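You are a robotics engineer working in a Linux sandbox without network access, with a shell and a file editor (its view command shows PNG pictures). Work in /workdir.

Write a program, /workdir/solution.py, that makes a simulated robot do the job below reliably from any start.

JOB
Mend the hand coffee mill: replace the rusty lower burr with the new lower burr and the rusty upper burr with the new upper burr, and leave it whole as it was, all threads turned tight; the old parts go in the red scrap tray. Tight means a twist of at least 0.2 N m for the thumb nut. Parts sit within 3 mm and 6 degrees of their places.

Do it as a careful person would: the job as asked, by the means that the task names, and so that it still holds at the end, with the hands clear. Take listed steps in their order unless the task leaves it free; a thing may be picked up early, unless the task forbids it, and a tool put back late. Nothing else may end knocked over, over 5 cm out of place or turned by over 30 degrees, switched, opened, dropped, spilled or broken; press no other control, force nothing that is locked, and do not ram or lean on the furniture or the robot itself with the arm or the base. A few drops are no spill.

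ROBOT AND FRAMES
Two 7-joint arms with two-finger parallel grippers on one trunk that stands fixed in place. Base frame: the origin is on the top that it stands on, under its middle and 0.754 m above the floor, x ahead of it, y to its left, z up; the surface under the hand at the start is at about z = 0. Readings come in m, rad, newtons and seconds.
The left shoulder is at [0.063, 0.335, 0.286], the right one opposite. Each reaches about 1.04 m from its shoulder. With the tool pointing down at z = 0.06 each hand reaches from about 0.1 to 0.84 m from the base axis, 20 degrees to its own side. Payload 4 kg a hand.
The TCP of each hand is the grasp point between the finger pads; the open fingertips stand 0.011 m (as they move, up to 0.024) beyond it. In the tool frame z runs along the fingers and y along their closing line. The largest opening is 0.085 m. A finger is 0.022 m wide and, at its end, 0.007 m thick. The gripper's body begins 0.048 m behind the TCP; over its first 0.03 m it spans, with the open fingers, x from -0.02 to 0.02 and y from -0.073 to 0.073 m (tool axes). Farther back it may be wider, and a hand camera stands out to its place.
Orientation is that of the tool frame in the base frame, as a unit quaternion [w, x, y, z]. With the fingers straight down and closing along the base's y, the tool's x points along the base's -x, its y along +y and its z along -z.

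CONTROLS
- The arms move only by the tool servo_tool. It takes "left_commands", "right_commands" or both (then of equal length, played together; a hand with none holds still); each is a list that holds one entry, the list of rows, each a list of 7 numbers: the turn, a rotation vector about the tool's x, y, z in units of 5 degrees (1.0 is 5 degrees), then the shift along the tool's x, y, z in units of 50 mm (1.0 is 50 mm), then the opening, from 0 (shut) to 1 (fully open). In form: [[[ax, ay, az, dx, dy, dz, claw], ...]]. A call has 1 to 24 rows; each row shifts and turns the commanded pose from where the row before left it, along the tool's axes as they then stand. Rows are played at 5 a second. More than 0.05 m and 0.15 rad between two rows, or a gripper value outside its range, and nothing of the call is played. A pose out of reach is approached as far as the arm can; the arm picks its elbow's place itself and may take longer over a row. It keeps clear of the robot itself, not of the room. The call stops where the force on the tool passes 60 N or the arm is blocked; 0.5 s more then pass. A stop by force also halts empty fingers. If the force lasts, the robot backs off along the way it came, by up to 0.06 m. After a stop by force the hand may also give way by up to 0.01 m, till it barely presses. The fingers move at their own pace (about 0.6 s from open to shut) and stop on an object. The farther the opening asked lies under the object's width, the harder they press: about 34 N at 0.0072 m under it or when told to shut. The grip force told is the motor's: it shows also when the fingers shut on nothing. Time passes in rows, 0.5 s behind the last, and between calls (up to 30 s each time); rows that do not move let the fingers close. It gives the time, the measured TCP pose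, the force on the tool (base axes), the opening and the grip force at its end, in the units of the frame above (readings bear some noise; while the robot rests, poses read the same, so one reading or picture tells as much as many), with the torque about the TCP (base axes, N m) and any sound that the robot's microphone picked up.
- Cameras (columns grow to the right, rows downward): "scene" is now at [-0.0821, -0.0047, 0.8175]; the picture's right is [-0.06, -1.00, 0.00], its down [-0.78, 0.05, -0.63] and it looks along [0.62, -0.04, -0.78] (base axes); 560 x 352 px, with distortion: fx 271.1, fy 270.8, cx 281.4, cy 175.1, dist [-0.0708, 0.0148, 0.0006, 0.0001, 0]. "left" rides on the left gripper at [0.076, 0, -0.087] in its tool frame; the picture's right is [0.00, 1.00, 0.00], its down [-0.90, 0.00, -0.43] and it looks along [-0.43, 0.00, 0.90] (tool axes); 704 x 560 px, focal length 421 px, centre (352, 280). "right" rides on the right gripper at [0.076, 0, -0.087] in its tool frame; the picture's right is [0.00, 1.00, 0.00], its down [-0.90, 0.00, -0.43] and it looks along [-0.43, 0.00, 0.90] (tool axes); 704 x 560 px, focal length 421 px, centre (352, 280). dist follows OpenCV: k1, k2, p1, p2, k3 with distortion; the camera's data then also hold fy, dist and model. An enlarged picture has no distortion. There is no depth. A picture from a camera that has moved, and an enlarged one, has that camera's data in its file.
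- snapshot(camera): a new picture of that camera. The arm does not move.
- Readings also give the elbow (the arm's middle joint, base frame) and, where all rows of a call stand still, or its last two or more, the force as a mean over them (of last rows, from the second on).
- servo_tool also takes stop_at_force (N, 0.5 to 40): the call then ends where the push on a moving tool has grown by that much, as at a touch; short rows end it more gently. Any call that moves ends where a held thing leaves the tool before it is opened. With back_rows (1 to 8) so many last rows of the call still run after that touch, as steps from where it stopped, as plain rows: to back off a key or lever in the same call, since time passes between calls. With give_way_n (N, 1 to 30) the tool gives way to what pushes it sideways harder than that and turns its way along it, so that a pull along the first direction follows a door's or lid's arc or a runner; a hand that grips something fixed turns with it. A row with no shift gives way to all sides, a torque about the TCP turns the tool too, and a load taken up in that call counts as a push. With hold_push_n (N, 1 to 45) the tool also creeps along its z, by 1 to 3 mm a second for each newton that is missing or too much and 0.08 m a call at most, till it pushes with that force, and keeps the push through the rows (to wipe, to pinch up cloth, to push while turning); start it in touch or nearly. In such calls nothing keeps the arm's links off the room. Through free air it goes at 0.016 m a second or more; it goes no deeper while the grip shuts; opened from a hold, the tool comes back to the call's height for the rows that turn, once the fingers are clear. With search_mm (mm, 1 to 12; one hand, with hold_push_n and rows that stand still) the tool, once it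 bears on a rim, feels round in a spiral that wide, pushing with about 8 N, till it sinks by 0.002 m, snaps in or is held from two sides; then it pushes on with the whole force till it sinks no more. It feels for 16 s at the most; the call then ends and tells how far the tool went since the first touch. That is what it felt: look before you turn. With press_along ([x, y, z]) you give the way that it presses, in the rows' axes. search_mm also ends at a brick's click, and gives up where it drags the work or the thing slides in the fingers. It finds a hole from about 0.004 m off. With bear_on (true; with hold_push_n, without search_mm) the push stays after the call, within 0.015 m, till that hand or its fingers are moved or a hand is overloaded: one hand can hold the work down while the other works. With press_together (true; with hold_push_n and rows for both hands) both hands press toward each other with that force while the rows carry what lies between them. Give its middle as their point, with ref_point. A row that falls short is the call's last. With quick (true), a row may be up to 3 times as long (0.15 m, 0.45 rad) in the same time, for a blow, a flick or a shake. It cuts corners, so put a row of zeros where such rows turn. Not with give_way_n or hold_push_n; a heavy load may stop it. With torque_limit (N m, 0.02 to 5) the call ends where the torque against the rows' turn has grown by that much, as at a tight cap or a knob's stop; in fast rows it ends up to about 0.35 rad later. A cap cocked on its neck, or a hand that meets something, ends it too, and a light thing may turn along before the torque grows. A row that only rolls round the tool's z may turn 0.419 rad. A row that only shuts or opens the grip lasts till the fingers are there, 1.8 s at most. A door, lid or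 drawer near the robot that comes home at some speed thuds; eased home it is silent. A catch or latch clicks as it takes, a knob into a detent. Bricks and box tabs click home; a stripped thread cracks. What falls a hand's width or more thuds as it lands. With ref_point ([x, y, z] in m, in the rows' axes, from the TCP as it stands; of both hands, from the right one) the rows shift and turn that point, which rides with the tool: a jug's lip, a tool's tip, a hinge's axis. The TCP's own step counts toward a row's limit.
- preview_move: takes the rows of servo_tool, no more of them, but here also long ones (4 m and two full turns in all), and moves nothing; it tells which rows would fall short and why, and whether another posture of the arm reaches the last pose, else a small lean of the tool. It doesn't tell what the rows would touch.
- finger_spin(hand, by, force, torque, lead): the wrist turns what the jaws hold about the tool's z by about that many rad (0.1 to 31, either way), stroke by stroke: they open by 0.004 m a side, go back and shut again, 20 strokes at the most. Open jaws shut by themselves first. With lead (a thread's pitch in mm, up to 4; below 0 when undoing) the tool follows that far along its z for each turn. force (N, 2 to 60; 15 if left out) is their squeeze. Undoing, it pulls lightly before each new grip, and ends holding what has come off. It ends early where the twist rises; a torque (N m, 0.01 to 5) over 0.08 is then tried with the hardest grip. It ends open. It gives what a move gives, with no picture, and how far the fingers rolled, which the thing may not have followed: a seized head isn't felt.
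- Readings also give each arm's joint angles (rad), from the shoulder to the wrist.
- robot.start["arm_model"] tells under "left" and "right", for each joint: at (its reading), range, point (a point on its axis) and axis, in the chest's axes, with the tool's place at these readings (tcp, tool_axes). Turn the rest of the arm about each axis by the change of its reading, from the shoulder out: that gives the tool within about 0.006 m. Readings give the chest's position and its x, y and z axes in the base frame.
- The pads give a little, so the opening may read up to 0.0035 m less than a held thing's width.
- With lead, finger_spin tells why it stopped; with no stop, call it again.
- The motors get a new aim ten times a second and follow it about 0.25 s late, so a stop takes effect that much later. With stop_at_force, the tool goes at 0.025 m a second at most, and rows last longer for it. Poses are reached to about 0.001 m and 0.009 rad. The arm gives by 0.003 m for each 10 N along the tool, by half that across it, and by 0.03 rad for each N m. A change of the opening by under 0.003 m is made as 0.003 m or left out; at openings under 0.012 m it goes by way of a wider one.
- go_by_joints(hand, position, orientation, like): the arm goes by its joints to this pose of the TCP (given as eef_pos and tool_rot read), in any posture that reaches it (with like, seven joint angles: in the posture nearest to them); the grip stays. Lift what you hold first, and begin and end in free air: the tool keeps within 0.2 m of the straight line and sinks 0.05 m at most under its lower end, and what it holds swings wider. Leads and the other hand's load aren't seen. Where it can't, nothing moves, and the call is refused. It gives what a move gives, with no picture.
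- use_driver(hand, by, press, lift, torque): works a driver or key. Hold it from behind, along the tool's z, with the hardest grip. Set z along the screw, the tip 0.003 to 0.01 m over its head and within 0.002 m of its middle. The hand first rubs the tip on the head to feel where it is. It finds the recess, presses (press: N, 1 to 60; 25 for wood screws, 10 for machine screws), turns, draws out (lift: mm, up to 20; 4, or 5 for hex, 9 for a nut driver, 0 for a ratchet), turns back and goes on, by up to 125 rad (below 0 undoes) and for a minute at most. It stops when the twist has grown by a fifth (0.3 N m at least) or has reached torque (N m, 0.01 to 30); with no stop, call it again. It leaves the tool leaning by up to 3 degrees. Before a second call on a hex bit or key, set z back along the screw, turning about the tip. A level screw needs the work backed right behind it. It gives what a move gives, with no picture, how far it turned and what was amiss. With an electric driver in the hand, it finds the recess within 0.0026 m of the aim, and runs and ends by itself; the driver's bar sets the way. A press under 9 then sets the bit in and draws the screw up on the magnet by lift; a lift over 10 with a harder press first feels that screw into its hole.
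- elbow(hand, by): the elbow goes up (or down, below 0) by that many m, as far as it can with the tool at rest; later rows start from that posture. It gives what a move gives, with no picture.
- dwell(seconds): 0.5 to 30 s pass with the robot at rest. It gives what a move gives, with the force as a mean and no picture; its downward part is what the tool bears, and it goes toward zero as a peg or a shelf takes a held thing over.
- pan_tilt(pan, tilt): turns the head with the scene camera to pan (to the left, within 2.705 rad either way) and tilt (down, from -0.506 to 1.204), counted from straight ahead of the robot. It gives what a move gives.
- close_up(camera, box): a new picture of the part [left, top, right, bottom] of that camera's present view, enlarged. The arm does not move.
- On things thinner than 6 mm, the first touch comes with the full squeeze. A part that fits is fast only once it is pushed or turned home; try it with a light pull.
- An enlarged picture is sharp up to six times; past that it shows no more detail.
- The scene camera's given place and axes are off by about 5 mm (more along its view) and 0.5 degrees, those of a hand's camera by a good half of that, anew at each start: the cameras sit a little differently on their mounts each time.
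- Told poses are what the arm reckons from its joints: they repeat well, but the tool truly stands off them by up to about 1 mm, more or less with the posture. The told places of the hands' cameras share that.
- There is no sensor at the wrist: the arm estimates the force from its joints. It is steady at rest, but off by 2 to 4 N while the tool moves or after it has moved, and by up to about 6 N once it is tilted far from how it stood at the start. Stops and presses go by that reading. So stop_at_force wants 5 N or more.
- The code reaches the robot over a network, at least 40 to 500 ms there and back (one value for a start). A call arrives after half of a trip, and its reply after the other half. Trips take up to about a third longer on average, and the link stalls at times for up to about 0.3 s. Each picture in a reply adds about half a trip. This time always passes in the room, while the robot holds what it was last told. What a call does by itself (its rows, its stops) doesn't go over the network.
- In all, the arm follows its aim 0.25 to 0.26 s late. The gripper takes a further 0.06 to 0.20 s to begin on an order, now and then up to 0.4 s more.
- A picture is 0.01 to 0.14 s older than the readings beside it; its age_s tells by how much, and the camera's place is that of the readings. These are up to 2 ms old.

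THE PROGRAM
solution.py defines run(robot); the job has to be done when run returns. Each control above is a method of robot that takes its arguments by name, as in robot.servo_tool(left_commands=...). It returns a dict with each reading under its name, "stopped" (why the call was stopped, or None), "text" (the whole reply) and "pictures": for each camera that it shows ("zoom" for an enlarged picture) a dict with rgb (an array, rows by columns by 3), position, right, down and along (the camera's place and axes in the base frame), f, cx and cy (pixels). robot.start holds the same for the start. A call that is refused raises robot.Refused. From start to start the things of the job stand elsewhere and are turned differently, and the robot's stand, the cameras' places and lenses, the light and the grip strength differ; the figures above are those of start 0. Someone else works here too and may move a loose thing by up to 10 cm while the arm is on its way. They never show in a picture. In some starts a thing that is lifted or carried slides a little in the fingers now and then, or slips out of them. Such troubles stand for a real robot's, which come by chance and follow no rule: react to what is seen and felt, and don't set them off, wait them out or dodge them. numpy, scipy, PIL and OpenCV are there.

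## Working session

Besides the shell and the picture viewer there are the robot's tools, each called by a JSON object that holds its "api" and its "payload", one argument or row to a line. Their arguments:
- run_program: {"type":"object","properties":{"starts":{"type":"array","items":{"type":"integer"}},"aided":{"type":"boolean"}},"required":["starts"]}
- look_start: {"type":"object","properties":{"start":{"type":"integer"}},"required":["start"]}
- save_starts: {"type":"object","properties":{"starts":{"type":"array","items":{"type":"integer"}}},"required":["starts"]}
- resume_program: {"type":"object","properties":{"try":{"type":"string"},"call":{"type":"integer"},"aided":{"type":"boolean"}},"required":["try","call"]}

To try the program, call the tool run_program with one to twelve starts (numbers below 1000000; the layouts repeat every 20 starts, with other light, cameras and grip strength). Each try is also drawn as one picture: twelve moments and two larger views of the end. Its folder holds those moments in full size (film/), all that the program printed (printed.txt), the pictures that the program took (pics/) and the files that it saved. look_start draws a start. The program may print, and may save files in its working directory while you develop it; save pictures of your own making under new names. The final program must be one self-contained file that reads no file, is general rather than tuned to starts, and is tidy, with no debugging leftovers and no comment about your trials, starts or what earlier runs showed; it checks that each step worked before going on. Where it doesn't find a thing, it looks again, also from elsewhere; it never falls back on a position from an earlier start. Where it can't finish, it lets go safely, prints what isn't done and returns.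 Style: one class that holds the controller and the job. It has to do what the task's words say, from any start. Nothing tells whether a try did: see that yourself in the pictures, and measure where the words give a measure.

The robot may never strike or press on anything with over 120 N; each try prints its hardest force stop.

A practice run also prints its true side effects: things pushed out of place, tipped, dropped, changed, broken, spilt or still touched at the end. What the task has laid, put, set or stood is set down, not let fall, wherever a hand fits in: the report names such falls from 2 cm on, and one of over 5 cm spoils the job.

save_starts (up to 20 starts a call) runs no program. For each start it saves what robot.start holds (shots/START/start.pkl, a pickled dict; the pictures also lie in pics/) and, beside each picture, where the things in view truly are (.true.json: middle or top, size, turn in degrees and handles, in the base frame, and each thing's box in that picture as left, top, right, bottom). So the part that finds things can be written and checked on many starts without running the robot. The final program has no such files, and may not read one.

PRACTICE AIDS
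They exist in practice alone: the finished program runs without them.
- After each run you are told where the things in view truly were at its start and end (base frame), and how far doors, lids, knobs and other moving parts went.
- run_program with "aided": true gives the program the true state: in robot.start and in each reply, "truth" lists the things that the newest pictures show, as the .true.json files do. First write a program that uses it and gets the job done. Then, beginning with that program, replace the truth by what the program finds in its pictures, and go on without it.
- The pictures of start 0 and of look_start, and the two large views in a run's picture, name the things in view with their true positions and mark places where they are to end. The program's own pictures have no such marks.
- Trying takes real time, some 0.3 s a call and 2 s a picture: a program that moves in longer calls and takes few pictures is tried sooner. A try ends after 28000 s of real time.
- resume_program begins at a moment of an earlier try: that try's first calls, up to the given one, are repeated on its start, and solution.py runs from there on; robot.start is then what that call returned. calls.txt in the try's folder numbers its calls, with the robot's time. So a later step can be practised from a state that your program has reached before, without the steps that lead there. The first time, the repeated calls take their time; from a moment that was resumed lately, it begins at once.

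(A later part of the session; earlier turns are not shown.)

{"api": "run_program", "payload": {
  "starts": [3,4,6,7,40,41,42,53,55,57,58,59],
  "aided": true
}}

```text
start 3: the program ran to its end; ended at 746 s after 368 calls; force stops 0; side effects: none; picture: runs/017_start3/film.png
truly, at the start (base frame, m): new lower burr middle [0.518, -0.26, 0.019], turned -31.0 degrees; new upper burr middle [0.595, -0.3, 0.023], turned 90.0 degrees; burr housing middle [0.555, -0.03, 0.139], turned 90.0 degrees; bean hopper middle [0.555, -0.03, 0.191], turned 90.0 degrees; mill crank middle [0.555, 0.014, 0.246], turned 90.0 degrees; thumb nut middle [0.555, -0.03, 0.247], turned 90.0 degrees; mill scrap top [0.595, 0.225, 0.016], turned 90.0 degrees; coffee mill leaflet middle [0.225, -0.03, 0.133], turned 90.0 degrees; coffee mill base middle [0.558, -0.03, 0.131], turned 90.0 degrees; oak work board middle [0.53, -0.03, 0.006], turned 90.0 degrees; red scrap tray middle [0.595, 0.225, 0.025], turned 90.0 degrees
truly, at the end (base frame, m): new lower burr middle [0.556, -0.03, 0.123], turned -81.0 degrees; new upper burr middle [0.556, -0.029, 0.14], turned 91.0 degrees; burr housing middle [0.556, -0.029, 0.139], turned 90.0 degrees; bean hopper middle [0.556, -0.029, 0.191], turned 83.0 degrees; mill crank middle [0.557, 0.013, 0.246], turned 87.0 degrees; thumb nut middle [0.555, -0.03, 0.247], turned 74.0 degrees; rusty lower burr middle [0.595, 0.259, 0.023], turned 91.0 degrees; rusty upper burr middle [0.595, 0.192, 0.027], turned 89.0 degrees; mill scrap top [0.595, 0.226, 0.016], turned 90.0 degrees; red scrap tray middle [0.595, 0.226, 0.025], turned 90.0 degrees; icing tip middle [0.18, -0.33, 0.019], turned 99.0 degrees
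Mishap: the housing slipped out of the fingers.
TWIST 0.3 True ['fingers rolled: 0.017', 'stopped: the twist at the wrist rose to the torque asked for'] gap 0.15 [77.0, 87.0]
TWIST 0.4 True ['fingers rolled: 0.017', 'stopped: the twist at the wrist rose to the torque asked for'] gap 0.15 [74.0, 87.0]
The mill is mended.

start 4: the program ran to its end; ended at 971 s after 474 calls; force stops 0; side effects: none; picture: runs/017_start4/film.png
truly, at the start (base frame, m): new lower burr middle [0.46, -0.247, 0.019], turned -100.0 degrees; new upper burr middle [0.545, -0.25, 0.023], turned 90.0 degrees; burr housing middle [0.505, 0.02, 0.139], turned 90.0 degrees; bean hopper middle [0.505, 0.02, 0.191], turned 90.0 degrees; mill crank middle [0.505, 0.064, 0.246], turned 90.0 degrees; thumb nut middle [0.505, 0.02, 0.247], turned 90.0 degrees; rusty upper burr middle [0.505, 0.02, 0.14], turned 90.0 degrees; mill scrap top [0.545, 0.275, 0.016], turned 90.0 degrees; coffee mill leaflet middle [0.175, 0.02, 0.133], turned 90.0 degrees; coffee mill base middle [0.508, 0.02, 0.131], turned 90.0 degrees
truly, at the end (base frame, m): new upper burr middle [0.506, 0.02, 0.14], turned 95.0 degrees; burr housing middle [0.506, 0.019, 0.139], turned 90.0 degrees; bean hopper middle [0.507, 0.019, 0.191], turned 49.0 degrees; mill crank middle [0.506, 0.063, 0.246], turned 89.0 degrees; thumb nut middle [0.505, 0.02, 0.247], turned -32.0 degrees; rusty lower burr middle [0.545, 0.307, 0.023], turned 91.0 degrees; rusty upper burr middle [0.545, 0.239, 0.027], turned 90.0 degrees; mill scrap top [0.545, 0.275, 0.016], turned 90.0 degrees; red scrap tray middle [0.545, 0.275, 0.025], turned 90.0 degrees
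Mishap: something is in the way of the crank.
Mishap: the crank slipped out of the fingers.
LIES [111] crank True 0 [ 386.4 -284.2   11. ] lean 1.8 yaw -90.0 [(0.72, 0, -90), (0.45, 80, 180), (0.43, 160, 90)] cpu 6 TRUE [0.386, -0.239, 0.033] [0.009, 0.057] yaw 90.0 tilt 2
Mishap: the fingers met something above the new lower burr.
LIES [223] new lower burr True 0 [ 460.6 -248.5   12.6] lean 2.4 yaw 0.0 [(0.37, 90, 159), (0.83, 180, 0), (0.8, 0, 0)] cpu 3 TRUE [0.46, -0.247, 0.019] [0.012, 0.025] yaw -100.0 tilt 0
Mishap: the hopper slipped out of the fingers.
LIES [302] hopper True 0 [393.9 191.6  12.6] lean 0.4 yaw 0.0 [(0.37, 54, 85), (0.85, 0, 0), (0.45, 180, 0)] cpu 5 TRUE [0.394, 0.193, 0.039] [0.012, 0.066] yaw 93.0 tilt 0
Mishap: the thumb nut slipped out of the fingers.
LIES [361] thumb nut True 180 [ 430.6 -149.    11.2] lean 0.7 yaw 0.0 [(0.5, 90, -114), (0.82, 0, 0), (0.85, 180, 0)] cpu 2 TRUE [0.43, -0.148, 0.021] [0.012, 0.03] yaw 36.0 tilt 180
LIES [389] thumb nut True 90 [ 469.7 -188.7   11.3] lean 0.7 yaw 115.3 [(0.77, 90, 115), (0.36, 0, 0), (0.37, 180, 0)] cpu 2 TRUE [0.469, -0.188, 0.026] [0.008, 0.044] yaw -155.0 tilt 90
LIES [415] thumb nut True 0 [ 406.1 -110.8   12.4] lean 1.3 yaw -0.0 [(0.51, 90, -116), (0.45, 180, 0), (0.81, 0, 0)] cpu 2 TRUE [0.405, -0.11, 0.021] [0.012, 0.03] yaw -93.0 tilt 0
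TWIST 0.3 False ['fingers rolled: 1.501'] gap 4.93 [-178.0, 89.0]
TWIST 0.3 True ['fingers rolled: 0.017', 'stopped: the twist at the wrist rose to the torque asked for'] gap 0.44 [-27.0, 89.0]
TWIST 0.4 True ['fingers rolled: 0.035', 'stopped: the twist at the wrist rose to the torque asked for'] gap 0.44 [-32.0, 89.0]
The mill is mended.

start 6: the program ran to its end; ended at 799 s after 394 calls; force stops 0; side effects: none; picture: runs/017_start6/film.png
truly, at the start (base frame, m): new lower burr middle [0.518, -0.262, 0.019], turned -162.0 degrees; new upper burr middle [0.595, -0.3, 0.023], turned 90.0 degrees; burr housing middle [0.555, -0.03, 0.139], turned 90.0 degrees; bean hopper middle [0.555, -0.03, 0.191], turned 90.0 degrees; mill crank middle [0.555, 0.014, 0.246], turned 90.0 degrees; thumb nut middle [0.555, -0.03, 0.247], turned 90.0 degrees; mill scrap top [0.595, 0.225, 0.016], turned 90.0 degrees; coffee mill leaflet middle [0.225, -0.03, 0.133], turned 90.0 degrees; coffee mill base middle [0.558, -0.03, 0.131], turned 90.0 degrees; oak work board middle [0.53, -0.03, 0.006], turned 90.0 degrees; icing tip middle [0.18, -0.33, 0.019], turned 99.0 degrees; red scrap tray middle [0.595, 0.225, 0.025], turned 90.0 degrees
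truly, at the end (base frame, m): new lower burr middle [0.555, -0.029, 0.123], turned 144.0 degrees; new upper burr middle [0.555, -0.03, 0.14], turned 90.0 degrees; burr housing middle [0.556, -0.031, 0.139], turned 91.0 degrees; bean hopper middle [0.555, -0.031, 0.191], turned 91.0 degrees; mill crank middle [0.555, 0.013, 0.246], turned 89.0 degrees; thumb nut middle [0.555, -0.03, 0.247], turned 76.0 degrees; rusty lower burr middle [0.595, 0.259, 0.023], turned 91.0 degrees; rusty upper burr middle [0.595, 0.19, 0.027], turned 90.0 degrees; mill scrap top [0.595, 0.227, 0.016], turned 90.0 degrees; red scrap tray middle [0.595, 0.227, 0.025], turned 90.0 degrees; icing tip middle [0.18, -0.33, 0.019], turned 99.0 degrees
Mishap: the crank slipped out of the fingers.
LIES [320] crank True 0 [ 436.1 -322.1   11.8] lean 2.2 yaw -84.6 [(0.66, 0, -85), (0.5, 80, 94), (0.43, 160, 95)] cpu 5 TRUE [0.432, -0.278, 0.033] [0.009, 0.057] yaw 96.0 tilt 2
TWIST 0.3 True ['fingers rolled: 0.017', 'stopped: the twist at the wrist rose to the torque asked for'] gap 0.15 [80.0, 89.0]
TWIST 0.4 True ['fingers rolled: 0.035', 'stopped: the twist at the wrist rose to the torque asked for'] gap 0.15 [76.0, 89.0]
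The mill is mended.

start 7: the program ran to its end; ended at 877 s after 358 calls; force stops 0; side effects: none; picture: runs/017_start7/film.png
truly, at the start (base frame, m): new lower burr middle [0.511, -0.263, 0.019], turned 19.0 degrees; new upper burr middle [0.595, -0.3, 0.023], turned 90.0 degrees; burr housing middle [0.555, -0.03, 0.139], turned 90.0 degrees; bean hopper middle [0.555, -0.03, 0.191], turned 90.0 degrees; mill crank middle [0.555, 0.014, 0.246], turned 90.0 degrees; thumb nut middle [0.555, -0.03, 0.247], turned 90.0 degrees; rusty upper burr middle [0.555, -0.03, 0.14], turned 90.0 degrees; mill scrap top [0.595, 0.225, 0.016], turned 90.0 degrees; coffee mill leaflet middle [0.225, -0.03, 0.133], turned 90.0 degrees
truly, at the end (base frame, m): new lower burr middle [0.555, -0.03, 0.123], turned 29.0 degrees; new upper burr middle [0.555, -0.031, 0.14], turned 91.0 degrees; burr housing middle [0.555, -0.031, 0.139], turned 90.0 degrees; bean hopper middle [0.555, -0.03, 0.191], turned 90.0 degrees; mill crank middle [0.555, 0.013, 0.246], turned 90.0 degrees; thumb nut middle [0.555, -0.03, 0.247], turned 71.0 degrees; rusty lower burr middle [0.593, 0.258, 0.023], turned 91.0 degrees; rusty upper burr middle [0.594, 0.191, 0.027], turned 90.0 degrees; mill scrap top [0.593, 0.226, 0.016], turned 90.0 degrees; red scrap tray middle [0.593, 0.226, 0.025], turned 90.0 degrees; icing tip middle [0.18, -0.33, 0.019], turned 99.0 degrees
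TWIST 0.3 True ['fingers rolled: 0.017', 'stopped: the twist at the wrist rose to the torque asked for'] gap 0.16 [79.0, 90.0]
TWIST 0.4 True ['fingers rolled: 0.017', 'stopped: the twist at the wrist rose to the torque asked for'] gap 0.16 [71.0, 90.0]
The mill is mended.

start 40: the program ran to its end; ended at 761 s after 356 calls; force stops 0; side effects: none; picture: runs/017_start40/film.png
truly, at the start (base frame, m): new lower burr middle [0.486, -0.175, 0.019], turned 176.0 degrees; new upper burr middle [0.545, -0.25, 0.023], turned 90.0 degrees; burr housing middle [0.505, 0.02, 0.139], turned 90.0 degrees; bean hopper middle [0.505, 0.02, 0.191], turned 90.0 degrees; mill crank middle [0.505, 0.064, 0.246], turned 90.0 degrees; thumb nut middle [0.505, 0.02, 0.247], turned 90.0 degrees; rusty upper burr middle [0.505, 0.02, 0.14], turned 90.0 degrees; mill scrap top [0.545, 0.275, 0.016], turned 90.0 degrees; coffee mill leaflet middle [0.175, 0.02, 0.133], turned 90.0 degrees; coffee mill base middle [0.508, 0.02, 0.131], turned 90.0 degrees
truly, at the end (base frame, m): new lower burr middle [0.505, 0.02, 0.123], turned 159.0 degrees; new upper burr middle [0.505, 0.02, 0.14], turned 91.0 degrees; burr housing middle [0.505, 0.019, 0.139], turned 90.0 degrees; bean hopper middle [0.506, 0.019, 0.191], turned 90.0 degrees; mill crank middle [0.506, 0.063, 0.246], turned 88.0 degrees; thumb nut middle [0.505, 0.02, 0.247], turned 78.0 degrees; rusty lower burr middle [0.545, 0.308, 0.023], turned 90.0 degrees; rusty upper burr middle [0.545, 0.242, 0.027], turned 90.0 degrees; mill scrap top [0.545, 0.276, 0.016], turned 90.0 degrees; red scrap tray middle [0.545, 0.276, 0.025], turned 90.0 degrees
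TWIST 0.3 True ['fingers rolled: 0.017', 'stopped: the twist at the wrist rose to the torque asked for'] gap 0.16 [85.0, 88.0]
TWIST 0.4 True ['fingers rolled: 0.035', 'stopped: the twist at the wrist rose to the torque asked for'] gap 0.16 [78.0, 88.0]
The mill is mended.

start 41: the program ran to its end; ended at 797 s after 373 calls; force stops 0; side effects: none; picture: runs/017_start41/film.png
truly, at the start (base frame, m): new lower burr middle [0.674, -0.278, 0.013], turned -77.0 degrees; new upper burr middle [0.595, -0.3, 0.023], turned 90.0 degrees; burr housing middle [0.555, -0.03, 0.139], turned 90.0 degrees; bean hopper middle [0.555, -0.03, 0.191], turned 90.0 degrees; mill crank middle [0.555, 0.014, 0.246], turned 90.0 degrees; thumb nut middle [0.555, -0.03, 0.247], turned 90.0 degrees; mill scrap top [0.595, 0.225, 0.016], turned 90.0 degrees; coffee mill leaflet middle [0.225, -0.03, 0.133], turned 90.0 degrees; coffee mill base middle [0.558, -0.03, 0.131], turned 90.0 degrees; oak work board middle [0.53, -0.03, 0.006], turned 90.0 degrees; red scrap tray middle [0.595, 0.225, 0.025], turned 90.0 degrees
truly, at the end (base frame, m): new lower burr middle [0.555, -0.029, 0.123], turned -73.0 degrees; new upper burr middle [0.555, -0.03, 0.14], turned 91.0 degrees; burr housing middle [0.555, -0.031, 0.139], turned 95.0 degrees; bean hopper middle [0.555, -0.032, 0.191], turned 94.0 degrees; mill crank middle [0.554, 0.013, 0.246], turned 90.0 degrees; thumb nut middle [0.555, -0.03, 0.247], turned 74.0 degrees; rusty lower burr middle [0.593, 0.259, 0.023], turned 90.0 degrees; rusty upper burr middle [0.593, 0.191, 0.027], turned 91.0 degrees; mill scrap top [0.593, 0.226, 0.016], turned 90.0 degrees; red scrap tray middle [0.593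, 0.226, 0.025], turned 90.0 degrees; icing tip middle [0.18, -0.33, 0.019], turned 99.0 degrees
TWIST 0.3 True ['fingers rolled: 0.017', 'stopped: the twist at the wrist rose to the torque asked for'] gap 0.13 [76.0, 90.0]
TWIST 0.4 True ['fingers rolled: 0.017', 'stopped: the twist at the wrist rose to the torque asked for'] gap 0.13 [74.0, 90.0]
The mill is mended.

start 42: the program ran to its end; ended at 827 s after 360 calls; force stops 0; side effects: none; picture: runs/017_start42/film.png
truly, at the start (base frame, m): new lower burr middle [0.711, -0.258, 0.007], turned 14.0 degrees; new upper burr middle [0.595, -0.3, 0.023], turned 90.0 degrees; burr housing middle [0.555, -0.03, 0.139], turned 90.0 degrees; bean hopper middle [0.555, -0.03, 0.191], turned 90.0 degrees; mill crank middle [0.555, 0.014, 0.246], turned 90.0 degrees; thumb nut middle [0.555, -0.03, 0.247], turned 90.0 degrees; mill scrap top [0.595, 0.225, 0.016], turned 90.0 degrees; coffee mill leaflet middle [0.225, -0.03, 0.133], turned 90.0 degrees; coffee mill base middle [0.558, -0.03, 0.131], turned 90.0 degrees; oak work board middle [0.53, -0.03, 0.006], turned 90.0 degrees; red scrap tray middle [0.595, 0.225, 0.025], turned 90.0 degrees
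truly, at the end (base frame, m): new lower burr middle [0.555, -0.029, 0.123], turned 18.0 degrees; new upper burr middle [0.555, -0.03, 0.14], turned 90.0 degrees; burr housing middle [0.556, -0.031, 0.139], turned 90.0 degrees; bean hopper middle [0.556, -0.031, 0.191], turned 90.0 degrees; mill crank middle [0.556, 0.013, 0.246], turned 89.0 degrees; thumb nut middle [0.555, -0.03, 0.247], turned 72.0 degrees; rusty lower burr middle [0.596, 0.259, 0.023], turned 91.0 degrees; rusty upper burr middle [0.596, 0.191, 0.027], turned 90.0 degrees; mill scrap top [0.596, 0.226, 0.016], turned 90.0 degrees; red scrap tray middle [0.596, 0.226, 0.025], turned 90.0 degrees; icing tip middle [0.18, -0.33, 0.019], turned 99.0 degrees
TWIST 0.3 False ['fingers rolled: 1.501'] gap 1.01 [-121.0, 89.0]
TWIST 0.3 True ['fingers rolled: 0.017', 'stopped: the twist at the wrist rose to the torque asked for'] gap 0.37 [72.0, 89.0]
TWIST 0.4 True ['fingers rolled: 0.017', 'stopped: the twist at the wrist rose to the torque asked for'] gap 0.37 [72.0, 89.0]
The mill is mended.

start 53: the program ran to its end; ended at 738 s after 354 calls; force stops 0; side effects: none; picture: runs/017_start53/film.png
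truly, at the start (base frame, m): new lower burr middle [0.542, -0.219, 0.019], turned 175.0 degrees; new upper burr middle [0.595, -0.3, 0.023], turned 90.0 degrees; burr housing middle [0.555, -0.03, 0.139], turned 90.0 degrees; bean hopper middle [0.555, -0.03, 0.191], turned 90.0 degrees; mill crank middle [0.555, 0.014, 0.246], turned 90.0 degrees; thumb nut middle [0.555, -0.03, 0.247], turned 90.0 degrees; rusty upper burr middle [0.555, -0.03, 0.14], turned 90.0 degrees; mill scrap top [0.595, 0.225, 0.016], turned 90.0 degrees; coffee mill leaflet middle [0.225, -0.03, 0.133], turned 90.0 degrees
truly, at the end (base frame, m): new lower burr middle [0.556, -0.03, 0.123], turned 161.0 degrees; new upper burr middle [0.556, -0.03, 0.14], turned 90.0 degrees; burr housing middle [0.555, -0.029, 0.139], turned 91.0 degrees; bean hopper middle [0.555, -0.029, 0.191], turned 90.0 degrees; mill crank middle [0.555, 0.013, 0.246], turned 90.0 degrees; thumb nut middle [0.555, -0.03, 0.247], turned 71.0 degrees; rusty lower burr middle [0.597, 0.258, 0.023], turned 91.0 degrees; rusty upper burr middle [0.596, 0.189, 0.027], turned 91.0 degrees; mill scrap top [0.596, 0.226, 0.016], turned 90.0 degrees; red scrap tray middle [0.596, 0.226, 0.025], turned 90.0 degrees; icing tip middle [0.18, -0.33, 0.019], turned 99.0 degrees
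TWIST 0.3 True ['fingers rolled: 0.017', 'stopped: the twist at the wrist rose to the torque asked for'] gap 0.13 [76.0, 90.0]
TWIST 0.4 True ['fingers rolled: 0.017', 'stopped: the twist at the wrist rose to the torque asked for'] gap 0.13 [71.0, 90.0]
The mill is mended.

start 55: the program ran to its end; ended at 2458 s after 1101 calls; force stops 1, the hardest at 69 N; side effects: none; picture: runs/017_start55/film.png
truly, at the start (base frame, m): new lower burr middle [0.659, -0.202, 0.016], turned -142.0 degrees; new upper burr middle [0.595, -0.3, 0.023], turned 90.0 degrees; burr housing middle [0.555, -0.03, 0.139], turned 90.0 degrees; bean hopper middle [0.555, -0.03, 0.191], turned 90.0 degrees; mill crank middle [0.555, 0.014, 0.246], turned 90.0 degrees; thumb nut middle [0.555, -0.03, 0.247], turned 90.0 degrees; rusty upper burr middle [0.555, -0.03, 0.14], turned 90.0 degrees; mill scrap top [0.595, 0.225, 0.016], turned 90.0 degrees; coffee mill leaflet middle [0.225, -0.03, 0.133], turned 90.0 degrees
truly, at the end (base frame, m): new upper burr middle [0.556, -0.03, 0.14], turned 90.0 degrees; burr housing middle [0.553, -0.03, 0.139], turned 90.0 degrees; bean hopper middle [0.552, -0.03, 0.198], turned 89.0 degrees; mill crank middle [0.477, -0.268, 0.033], turned 90.0 degrees; thumb nut middle [0.456, -0.16, 0.021], turned 31.0 degrees; rusty lower burr middle [0.594, 0.257, 0.023], turned 90.0 degrees; rusty upper burr middle [0.593, 0.19, 0.027], turned 90.0 degrees; mill scrap top [0.593, 0.226, 0.016], turned 90.0 degrees; red scrap tray middle [0.593, 0.226, 0.025], turned 90.0 degrees; icing tip middle [0.18, -0.33, 0.019], turned 99.0 degrees
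ean 0.0 yaw -89.9 [] cpu 0 TRUE [0.552, -0.03, 0.198] [0.153, 0.243] yaw 89.0 tilt 26
LIES [1021] hopper False 0 [544.2 -31.7  12. ] lean 0.0 yaw -89.9 [] cpu 0 TRUE [0.552, -0.03, 0.198] [0.153, 0.243] yaw 89.0 tilt 26
LIES [1027] hopper False 0 [544.2 -31.7  12. ] lean 0.0 yaw -89.9 [] cpu 0 TRUE [0.552, -0.03, 0.198] [0.153, 0.243] yaw 89.0 tilt 26
LIES [1033] hopper False 0 [544.2 -31.7  12. ] lean 0.0 yaw -89.9 [(0.34, 54, -37)] cpu 0 TRUE [0.552, -0.03, 0.198] [0.153, 0.243] yaw 89.0 tilt 26
LIES [1042] hopper False 0 [544.2 -31.7  12. ] lean 0.0 yaw -89.9 [(0.42, 54, -66), (0.33, 0, 0), (0.48, 180, 0)] cpu 2 TRUE [0.552, -0.03, 0.198] [0.153, 0.243] yaw 89.0 tilt 26
LIES [1047] hopper False 0 [544.2 -31.7  12. ] lean 0.0 yaw -89.9 [(0.43, 54, 136)] cpu 0 TRUE [0.552, -0.03, 0.198] [0.153, 0.243] yaw 89.0 tilt 26
LIES [1052] hopper False 0 [544.2 -31.7  12. ] lean 0.0 yaw -89.9 [] cpu 0 TRUE [0.552, -0.03, 0.198] [0.153, 0.243] yaw 89.0 tilt 26
LIES [1056] hopper False 0 [544.2 -31.7  12. ] lean 0.0 yaw -89.9 [] cpu 0 TRUE [0.552, -0.03, 0.198] [0.153, 0.243] yaw 89.0 tilt 26
LIES [1061] hopper False 0 [544.2 -31.7  12. ] lean 0.0 yaw -89.9 [] cpu 0 TRUE [0.552, -0.03, 0.198] [0.153, 0.243] yaw 89.0 tilt 26
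LIES [1067] hopper False 0 [544.2 -31.7  12. ] lean 0.0 yaw -89.9 [(0.37, 54, 142)] cpu 0 TRUE [0.552, -0.03, 0.198] [0.153, 0.243] yaw 89.0 tilt 26
LIES [1077] hopper False 0 [544.2 -31.7  12. ] lean 0.0 yaw -89.9 [(0.39, 180, 0), (0.47, 54, 50), (0.42, 0, 0)] cpu 2 TRUE [0.552, -0.03, 0.198] [0.153, 0.243] yaw 89.0 tilt 26
LIES [1081] hopper False 0 [544.2 -31.7  12. ] lean 0.0 yaw -89.9 [(0.32, 180, 0), (0.38, 54, -87), (0.28, 0, 0)] cpu 3 TRUE [0.552, -0.03, 0.198] [0.153, 0.243] yaw 89.0 tilt 26
LIES [1085] hopper False 0 [544.2 -31.7  12. ] lean 0.0 yaw -89.9 [(0.33, 54, -7), (0.0, 180, 0)] cpu 0 TRUE [0.552, -0.03, 0.198] [0.153, 0.243] yaw 89.0 tilt 26
LIES [1089] hopper False 0 [544.2 -31.7  12. ] lean 0.0 yaw -89.9 [] cpu 0 TRUE [0.552, -0.03, 0.198] [0.153, 0.243] yaw 89.0 tilt 26
LIES [1093] hopper False 0 [544.2 -31.7  12. ] lean 0.0 yaw -89.9 [(0.47, 54, 31), (0.0, 180, 0)] cpu 1 TRUE [0.552, -0.03, 0.198] [0.153, 0.243] yaw 89.0 tilt 26
LIES [1097] hopper False 0 [544.2 -31.7  12. ] lean 0.0 yaw -89.9 [] cpu 0 TRUE [0.552, -0.03, 0.198] [0.153, 0.243] yaw 89.0 tilt 26
Mishap: the hopper is nowhere to be seen.
Not done: bring the hopper to the mill; bring the crank to the mill; bring the thumb nut to the mill; tighten the thumb nut.

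start 57: the program ran to its end; ended at 731 s after 353 calls; force stops 0; side effects: none; picture: runs/017_start57/film.png
truly, at the start (base frame, m): new lower burr middle [0.675, -0.189, 0.013], turned -134.0 degrees; new upper burr middle [0.595, -0.3, 0.023], turned 90.0 degrees; burr housing middle [0.555, -0.03, 0.139], turned 90.0 degrees; bean hopper middle [0.555, -0.03, 0.191], turned 90.0 degrees; mill crank middle [0.555, 0.014, 0.246], turned 90.0 degrees; thumb nut middle [0.555, -0.03, 0.247], turned 90.0 degrees; mill scrap top [0.595, 0.225, 0.016], turned 90.0 degrees; coffee mill leaflet middle [0.225, -0.03, 0.133], turned 90.0 degrees; coffee mill base middle [0.558, -0.03, 0.131], turned 90.0 degrees; oak work board middle [0.53, -0.03, 0.006], turned 90.0 degrees
truly, at the end (base frame, m): new lower burr middle [0.555, -0.029, 0.123], turned -135.0 degrees; new upper burr middle [0.556, -0.03, 0.14], turned 90.0 degrees; burr housing middle [0.556, -0.029, 0.139], turned 90.0 degrees; bean hopper middle [0.557, -0.03, 0.191], turned 90.0 degrees; mill crank middle [0.555, 0.013, 0.246], turned 90.0 degrees; thumb nut middle [0.555, -0.03, 0.247], turned 72.0 degrees; rusty lower burr middle [0.596, 0.26, 0.023], turned 91.0 degrees; rusty upper burr middle [0.596, 0.191, 0.027], turned 90.0 degrees; mill scrap top [0.596, 0.227, 0.016], turned 90.0 degrees; red scrap tray middle [0.596, 0.227, 0.025], turned 90.0 degrees; icing tip middle [0.18, -0.33, 0.019], turned 99.0 degrees
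TWIST 0.3 True ['fingers rolled: 0.017', 'stopped: the twist at the wrist rose to the torque asked for'] gap 0.15 [78.0, 90.0]
TWIST 0.4 True ['fingers rolled: 0.017', 'stopped: the twist at the wrist rose to the torque asked for'] gap 0.15 [72.0, 90.0]
The mill is mended.

start 58: the program ran to its end; ended at 1404 s after 714 calls; force stops 0; side effects: none; picture: runs/017_start58/film.png
truly, at the start (base frame, m): new lower burr middle [0.512, -0.332, 0.015], turned 160.0 degrees; new upper burr middle [0.545, -0.25, 0.023], turned 90.0 degrees; burr housing middle [0.505, 0.02, 0.139], turned 90.0 degrees; bean hopper middle [0.505, 0.02, 0.191], turned 90.0 degrees; mill crank middle [0.505, 0.064, 0.246], turned 90.0 degrees; thumb nut middle [0.505, 0.02, 0.247], turned 90.0 degrees; rusty upper burr middle [0.505, 0.02, 0.14], turned 90.0 degrees; mill scrap top [0.545, 0.275, 0.016], turned 90.0 degrees; coffee mill leaflet middle [0.175, 0.02, 0.133], turned 90.0 degrees
truly, at the end (base frame, m): new upper burr middle [0.505, 0.02, 0.14], turned 95.0 degrees; burr housing middle [0.504, 0.019, 0.139], turned 90.0 degrees; bean hopper middle [0.504, 0.018, 0.199], turned 125.0 degrees; mill crank middle [0.431, 0.243, 0.025], turned -42.0 degrees; thumb nut middle [0.406, -0.101, 0.021], turned -126.0 degrees; rusty lower burr middle [0.547, 0.309, 0.023], turned 91.0 degrees; rusty upper burr middle [0.547, 0.253, 0.027], turned 90.0 degrees; mill scrap top [0.546, 0.275, 0.016], turned 90.0 degrees; red scrap tray middle [0.546, 0.275, 0.025], turned 90.0 degrees
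Mishap: the new lower burr did not go onto its seat.
LIES [244] new lower burr True 0 [ 484.6 -150.2   11.3] lean 1.3 yaw 0.0 [(0.35, 90, 157), (0.66, 180, 0), (0.66, 0, 0)] cpu 2 TRUE [0.485, -0.151, 0.019] [0.012, 0.025] yaw -110.0 tilt 0
Mishap: the fingers met something above the thumb nut.
LIES [372] thumb nut True 0 [448.7 -81.   11.5] lean 3.5 yaw 0.0 [(0.48, 90, -109), (0.35, 180, 0), (0.65, 0, 0)] cpu 2 TRUE [0.449, -0.082, 0.021] [0.012, 0.03] yaw 34.0 tilt 0
Mishap: the fingers met something above the thumb nut.
LIES [386] thumb nut True 0 [448.7 -80.6  10.9] lean 3.2 yaw 0.0 [(0.34, 180, 0), (0.48, 90, -118), (0.66, 0, 0)] cpu 2 TRUE [0.449, -0.082, 0.021] [0.012, 0.03] yaw 34.0 tilt 0
Mishap: the fingers met something above the thumb nut.
LIES [400] thumb nut True 0 [448.6 -81.   11.4] lean 4.3 yaw 0.0 [(0.5, 90, -119), (0.34, 180, 0), (0.63, 0, 0)] cpu 2 TRUE [0.449, -0.082, 0.021] [0.012, 0.03] yaw 34.0 tilt 0
Mishap: the fingers met something above the thumb nut.
LIES [414] thumb nut True 0 [448.7 -80.7  11.1] lean 2.6 yaw -0.0 [(0.33, 180, 0), (0.49, 90, -118), (0.62, 0, 0)] cpu 2 TRUE [0.449, -0.082, 0.021] [0.012, 0.03] yaw 34.0 tilt 0
Mishap: the fingers met something above the thumb nut.
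LIES [429] thumb nut True 0 [448.6 -80.3  11. ] lean 1.4 yaw -0.0 [(0.36, 180, 0), (0.51, 90, -109), (0.62, 0, 0)] cpu 2 TRUE [0.449, -0.082, 0.021] [0.012, 0.03] yaw 34.0 tilt 0
Mishap: the hopper could not be measured.
LIES [528] thumb nut True 0 [405.7 -94.7  10.9] lean 1.4 yaw -0.0 [(0.49, 90, -117), (0.39, 180, 0), (0.67, 0, 0)] cpu 2 TRUE [0.406, -0.096, 0.021] [0.012, 0.03] yaw -3.0 tilt 0
Mishap: the thumb nut slipped out of the fingers.
LIES [606] thumb nut True 90 [ 496.3 -337.    -0.7] lean 1.1 yaw -90.0 [(0.77, 90, -90), (0.37, 180, 0), (0.41, 0, 0)] cpu 2 TRUE [0.496, -0.338, 0.014] [-0.006, 0.034] yaw 180.0 tilt 90
LIES [639] thumb nut True 0 [ 424.7 -114.4   10.7] lean 3.2 yaw -0.0 [(0.38, 180, 0), (0.47, 90, -109), (0.64, 0, 0)] cpu 2 TRUE [0.425, -0.115, 0.021] [0.012, 0.03] yaw -57.0 tilt 0
Mishap: the hopper could not be measured.
Not done: bring the thumb nut to the mill; tighten the thumb nut.

start 59: the program ran to its end; ended at 1151 s after 481 calls; force stops 0; side effects: none; picture: runs/017_start59/film.png
truly, at the start (base frame, m): new lower burr middle [0.638, -0.241, 0.007], turned -92.0 degrees; new upper burr middle [0.545, -0.25, 0.023], turned 90.0 degrees; burr housing middle [0.505, 0.02, 0.139], turned 90.0 degrees; bean hopper middle [0.505, 0.02, 0.191], turned 90.0 degrees; mill crank middle [0.505, 0.064, 0.246], turned 90.0 degrees; thumb nut middle [0.505, 0.02, 0.247], turned 90.0 degrees; rusty upper burr middle [0.505, 0.02, 0.14], turned 90.0 degrees; mill scrap top [0.545, 0.275, 0.016], turned 90.0 degrees; coffee mill leaflet middle [0.175, 0.02, 0.133], turned 90.0 degrees; coffee mill base middle [0.508, 0.02, 0.131], turned 90.0 degrees; oak work board middle [0.48, 0.02, 0.006], turned 90.0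 degrees
truly, at the end (base frame, m): new lower burr middle [0.506, 0.021, 0.123], turned -57.0 degrees; new upper burr middle [0.506, 0.021, 0.14], turned 91.0 degrees; burr housing middle [0.506, 0.019, 0.139], turned 89.0 degrees; bean hopper middle [0.505, 0.02, 0.191], turned 88.0 degrees; mill crank middle [0.505, 0.064, 0.246], turned 90.0 degrees; thumb nut middle [0.505, 0.02, 0.247], turned -131.0 degrees; rusty lower burr middle [0.544, 0.308, 0.023], turned 91.0 degrees; rusty upper burr middle [0.544, 0.244, 0.027], turned 90.0 degrees; mill scrap top [0.544, 0.277, 0.016], turned 90.0 degrees; red scrap tray middle [0.544, 0.277, 0.025], turned 90.0 degrees
TWIST 0.3 True ['fingers rolled: 0.035', 'stopped: the twist at the wrist rose to the torque asked for'] gap 0.0 [-30.0, -22.0]
TWIST 0.4 True ['fingers rolled: 0.017', 'stopped: the twist at the wrist rose to the torque asked for'] gap 0.0 [-38.0, -21.0]
TWIST 0.3 True ['fingers rolled: 0.017', 'stopped: the twist at the wrist rose to the torque asked for'] gap 0.15 [-127.0, 90.0]
TWIST 0.4 True ['fingers rolled: 0.017', 'stopped: the twist at the wrist rose to the torque asked for'] gap 0.15 [-131.0, 90.0]
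The mill is mended.
```

```bash
cd /workdir; grep -n "Mishap\|STEP" runs/017_start55/log.txt | head -24 | cut -c1-150; n=$(grep -n "STEP bring ('left', 'hopper', 'mill')" runs/017_start55/log.txt | cut -d: -f1); sed -n "$n,$((n+32))p" runs/017_start55/log.txt | sed 's/ j \[.*el \[[^]]*\]//; s/  */ /g' | cut -c1-260
```

```text
1:STEP survey () call 0 cpu 0
47:STEP bring ('right', 'thumb nut', 'bench') call 49 cpu 4
83:STEP bring ('right', 'crank', 'bench') call 86 cpu 4
100:STEP bring ('left', 'hopper', 'bench') call 103 cpu 5
122:STEP bring ('left', 'housing', 'bench') call 132 cpu 6
141:STEP bring ('left', 'rusty upper burr', 'tray') call 154 cpu 7
160:STEP bring ('left', 'rusty lower burr', 'tray') call 174 cpu 8
179:STEP bring ('right', 'new lower burr', 'mill') call 194 cpu 8
207:STEP bring ('right', 'new upper burr', 'mill') call 219 cpu 8
230:STEP bring ('left', 'housing', 'mill') call 240 cpu 9
252:STEP bring ('left', 'hopper', 'mill') call 261 cpu 9
278:Mishap: the left hand did not get where it should.
340:Mishap: the hopper is nowhere to be seen.
401:Mishap: the hopper is nowhere to be seen.
462:Mishap: the hopper is nowhere to be seen.
523:Mishap: the hopper is nowhere to be seen.
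578:Mishap: the hopper is nowhere to be seen.
639:Mishap: the hopper is nowhere to be seen.
697:Mishap: the hopper is nowhere to be seen.
758:Mishap: the hopper is nowhere to be seen.
759:STEP withdraw () call 1099 cpu 113
STEP bring ('left', 'hopper', 'mill') call 261 cpu 9
 [263] t609.0 rt2101 l find.travel [429.9 141.5 309.4] h-90.1 e [-0. 0.5 -0.6] [ 0.1 0. -0.1] F [-0.9, -0.2, 0.8] Tz -0.1 w 0.0764 
 [264] t610.6 rt2103 l travel.move [430.5 140.7 137.2] h-90.0 e [ 0.6 -0.3 -0.2] [-0.1 0.1 0. ] F [-0.7, 1.2, 0.2] Tz 0.04 w 0.0164 
 FIT [265] hopper sup 0.89 col 0.76 [472.9 141.2 12.3] lean 0.0 yaw -89.8 moved [0.1 0.1 0.3] TRUE [0.473, 0.141, 0.039] [0.012, 0.066] yaw 90.0 tilt 0
 [266] t613.1 rt2108 l travel.move [430.1 141.2 122.4] h-90.0 e [0.1 0. 0.1] [-0.1 0.1 0. ] F [-0.9, 0.8, 0.4] Tz 0.09 w 0.0164 
 [267] t617.1 rt2118 l close_in.feel [430. 141.2 77.7] h-90.0 e [-0. 0. 0.4] [-0.1 0.1 0. ] F [-1.1, 0.7, 1.6] Tz 0.1 w 0.0164 
 [268] t618.5 rt2124 l grip.fingers [430. 141.2 77.7] h-90.0 e [-0. 0. 0.4] [-0.1 0.1 0. ] F [-1.3, 0.7, 1.9] Tz 0.1 w 0.0044 
 [269] t620.7 rt2135 l lift.feel [430.6 141.2 107.4] h-90.0 e [0.6 0. 0.3] [-0.1 0.1 0. ] F [-1.7, 0.9, -0.6] Tz 0.1 w 0.0047 
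 [270] t623.2 rt2140 l travel.move [429.8 141.4 340.4] h-90.0 e [-0.2 0.2 0.3] [-0.1 0.2 0. ] F [-1.3, 0.8, -2.3] Tz 0.1 w 0.0047 
 [271] t625.2 rt2145 l travel.move [511.6 10.6 339.8] h-90.0 e [ 0.7 -0.4 -0.6] [ 0.1 -0.1 -0. ] F [0.0, 0.7, -0.9] Tz 0.14 w 0.0047 
 [272] t626.2 rt2147 l travel.move [511.4 11.1 340.1] h-90.0 e [ 0.5 0.1 -0. ] [ 0. -0. -0.] F [0.2, 0.9, -1.0] Tz 0.14 w 0.0047 
 FIT [273] housing sup 0.86 col 0.45 [553.9 -28.6 103.5] lean 0.1 yaw -89.9 moved [ 0.3 0.3 -0.5] TRUE [0.554, -0.029, 0.139] [0.104, 0.174] yaw 90.0 tilt 0
 FIT [274] hopper sup 0.43 col 0.33 [555.9 10.9 274.9] lean 0.6 yaw -90.0 moved [ 1.7 -0.1 0.2] TRUE [0.549, 0.011, 0.286] [0.252, 0.321] yaw 91.0 tilt 9
 FIT [274] hopper sup 0.75 col 0.93 [538.8 9.4 267.4] lean 12.2 yaw -90.0 moved [-15.4 -1.7 -7.3] TRUE [0.549, 0.011, 0.286] [0.252, 0.321] yaw 91.0 tilt 9
 [275] t628.2 rt2154 l travel.move [511.1 11.4 347.9] h-90.0 e [0.2 0.4 0.1] [ 0. -0. -0.] F [-0.3, 0.9, -0.3] Tz 0.07 w 0.0047 
 [276] t629.4 rt2159 l travel.move [512. -27.1 347.8] h-89.8 e [ 0.3 -0.3 0.2] [ 0.1 -0.1 0.2] F [-0.5, 0.2, -0.2] Tz 0.08 w 0.0047 
 [277] t630.4 rt2162 l travel.move [512. -26.8 329.3] h-89.8 e [ 0.3 -0. 0. ] [-0. -0. 0.2] F [-1.0, 0.3, -0.2] Tz 0.12 w 0.0047 
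 [278] t634.8 rt2173 l thread_on.feel [510.9 -27.5 243.5] h-89.8 e [-0.8 -0.7 0.2] [ 0.1 -0. 0.2] F [-1.0, -0.7, 0.4] Tz 0.17 w 0.0044 
 [279] t635.8 rt2178 l thread_on.move [511.3 -27.8 242.2] h-90.0 e [-1.2 -1.5 -0.1] [-0.1 -0.1 -0. ] F [-1.1, -1.3, 1.2] Tz 0.09 w 0.0044 
 [280] t637.5 rt2188 l lower.feel [510. -27.8 240. ] h-90.0 e [-2.5 -1.5 13.7] [-0.1 0.2 -0.1] F [-2.7, -1.9, 0.5] Tz 0.01 w 0.0044 ["stopped in row 5 (left hand): the force on the tool changed by as much as was asked; the commanded pose now lies on the row's 
 [281] t642.8 rt2219 l put.thread_on [506.2 -27.9 235.3] h-90.4 e [-6.3 -1.6 -4.7] [-0. -0.7 -0.4] F [-1.5, 0.0, -0.9] Tz -0.01 w 0.0044 ['the left tool went since the first touch: [-0.004, -0.0002, -0.005]', 'stopped in row 3 (left hand): it sank and bears ag
 [282] t644.6 rt2232 l lower.feel [505.4 -28.5 233.3] h-90.4 e [-0.8 -0.6 7.6] [ 0. 0.2 -0. ] F [-2.1, 0.0, -0.7] Tz 0.11 w 0.0044 ["stopped in row 5 (left hand): the force on the tool changed by as much as was asked; the commanded pose now lies on the row's l
 [283] t648.8 rt2262 l put.thread_on [499. -29.3 224.6] h-89.9 e [-7.2 -1.4 -8.7] [-0.1 -2. 0.5] F [-1.5, -0.5, -0.5] Tz 0.06 w 0.0047 ['the left tool went since the first touch: [-0.0063, -0.0005, -0.0086]', 'stopped in row 3 (left hand): it sank and bears ag
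 [284] t649.8 rt2267 l lower.feel [499. -29.3 224.6] h-89.8 e [0. 0. 0.4] [-0.1 0.1 -0. ] F [-1.3, -0.4, -0.9] Tz 0.08 w 0.0047 
 [285] t650.9 rt2273 l let_go.fingers [499. -29.2 223.8] h-89.8 e [ 0. 0.1 -0.4] [-0.1 0.1 -0. ] F [-1.1, -1.0, -1.2] Tz 0.19 w 0.0161 
 [286] t652.5 rt2281 l travel.move [500.6 -34. 207.5] h-89.7 e [-0.8 -2.3 70.5] [-1. -7.6 0.2] F [-3.4, -0.8, 4.6] Tz 0.0 w 0.0135 ['stops so far: 1, the hardest at 69 N', 'stopped in row 2 (left hand): the force on the tool passed its limit at 69 N (the readi
Mishap: the left hand did not get where it should.
 [287] t654.9 rt2292 l back_off.feel [500.9 -31.8 247. ] h-89.7 e [ 0.3 2.2 -0.5] [-0.1 -0.1 -0. ] F [-1.5, 0.7, -0.4] Tz -0.12 w 0.0164 ['stops so far: 1, the hardest at 69 N']
 [288] t656.4 rt2295 l travel.move [501.1 -31.9 309.4] h-89.7 e [ 0.5 2.1 -0.6] [-0.1 -0.1 -0. ] F [-0.7, -1.4, 0.7] Tz 0.12 w 0.0164 ['stops so far: 1, the hardest at 69 N']
 [289] t659.1 rt2300 l look_at.travel [545.4 -2.7 409.2] h-90.2 e [ 0.1 -0.1 0.7] [ 0.1 -0.1 -0.2] F [-1.9, -1.5, -0.4] Tz -0.02 w 0.0164 ['stops so far: 1, the hardest at 69 N']
 [293] t668.4 rt2313 l look_at.travel [420.8 120.6 408.7] h0.2 e [-0.2 -0.6 0.2] [-0. 0. 0.2] F [-0.2, 0.9, 0.8] Tz 0.05 w 0.0164 ['stops so far: 1, the hardest at 69 N']
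 [297] t677.5 rt2330 l look_at.travel [557.6 -80.7 374.2] h-90.2 e [ 0.7 -0.7 -0.3] [-0.2 0.1 -0.2] F [-1.8, 2.3, 0.3] Tz 0.17 w 0.0164 ['stops so far: 1, the hardest at 69 N']
 [299] t681.4 rt2336 l look_at.travel [557. 100.8 311.1] h-89.9 e [0.1 0.5 0.6] [-0. 0.1 0.1] F [-1.7, 0.7, 0.5] Tz 0.25 w 0.0164 ['stops so far: 1, the hardest at 69 N']
```

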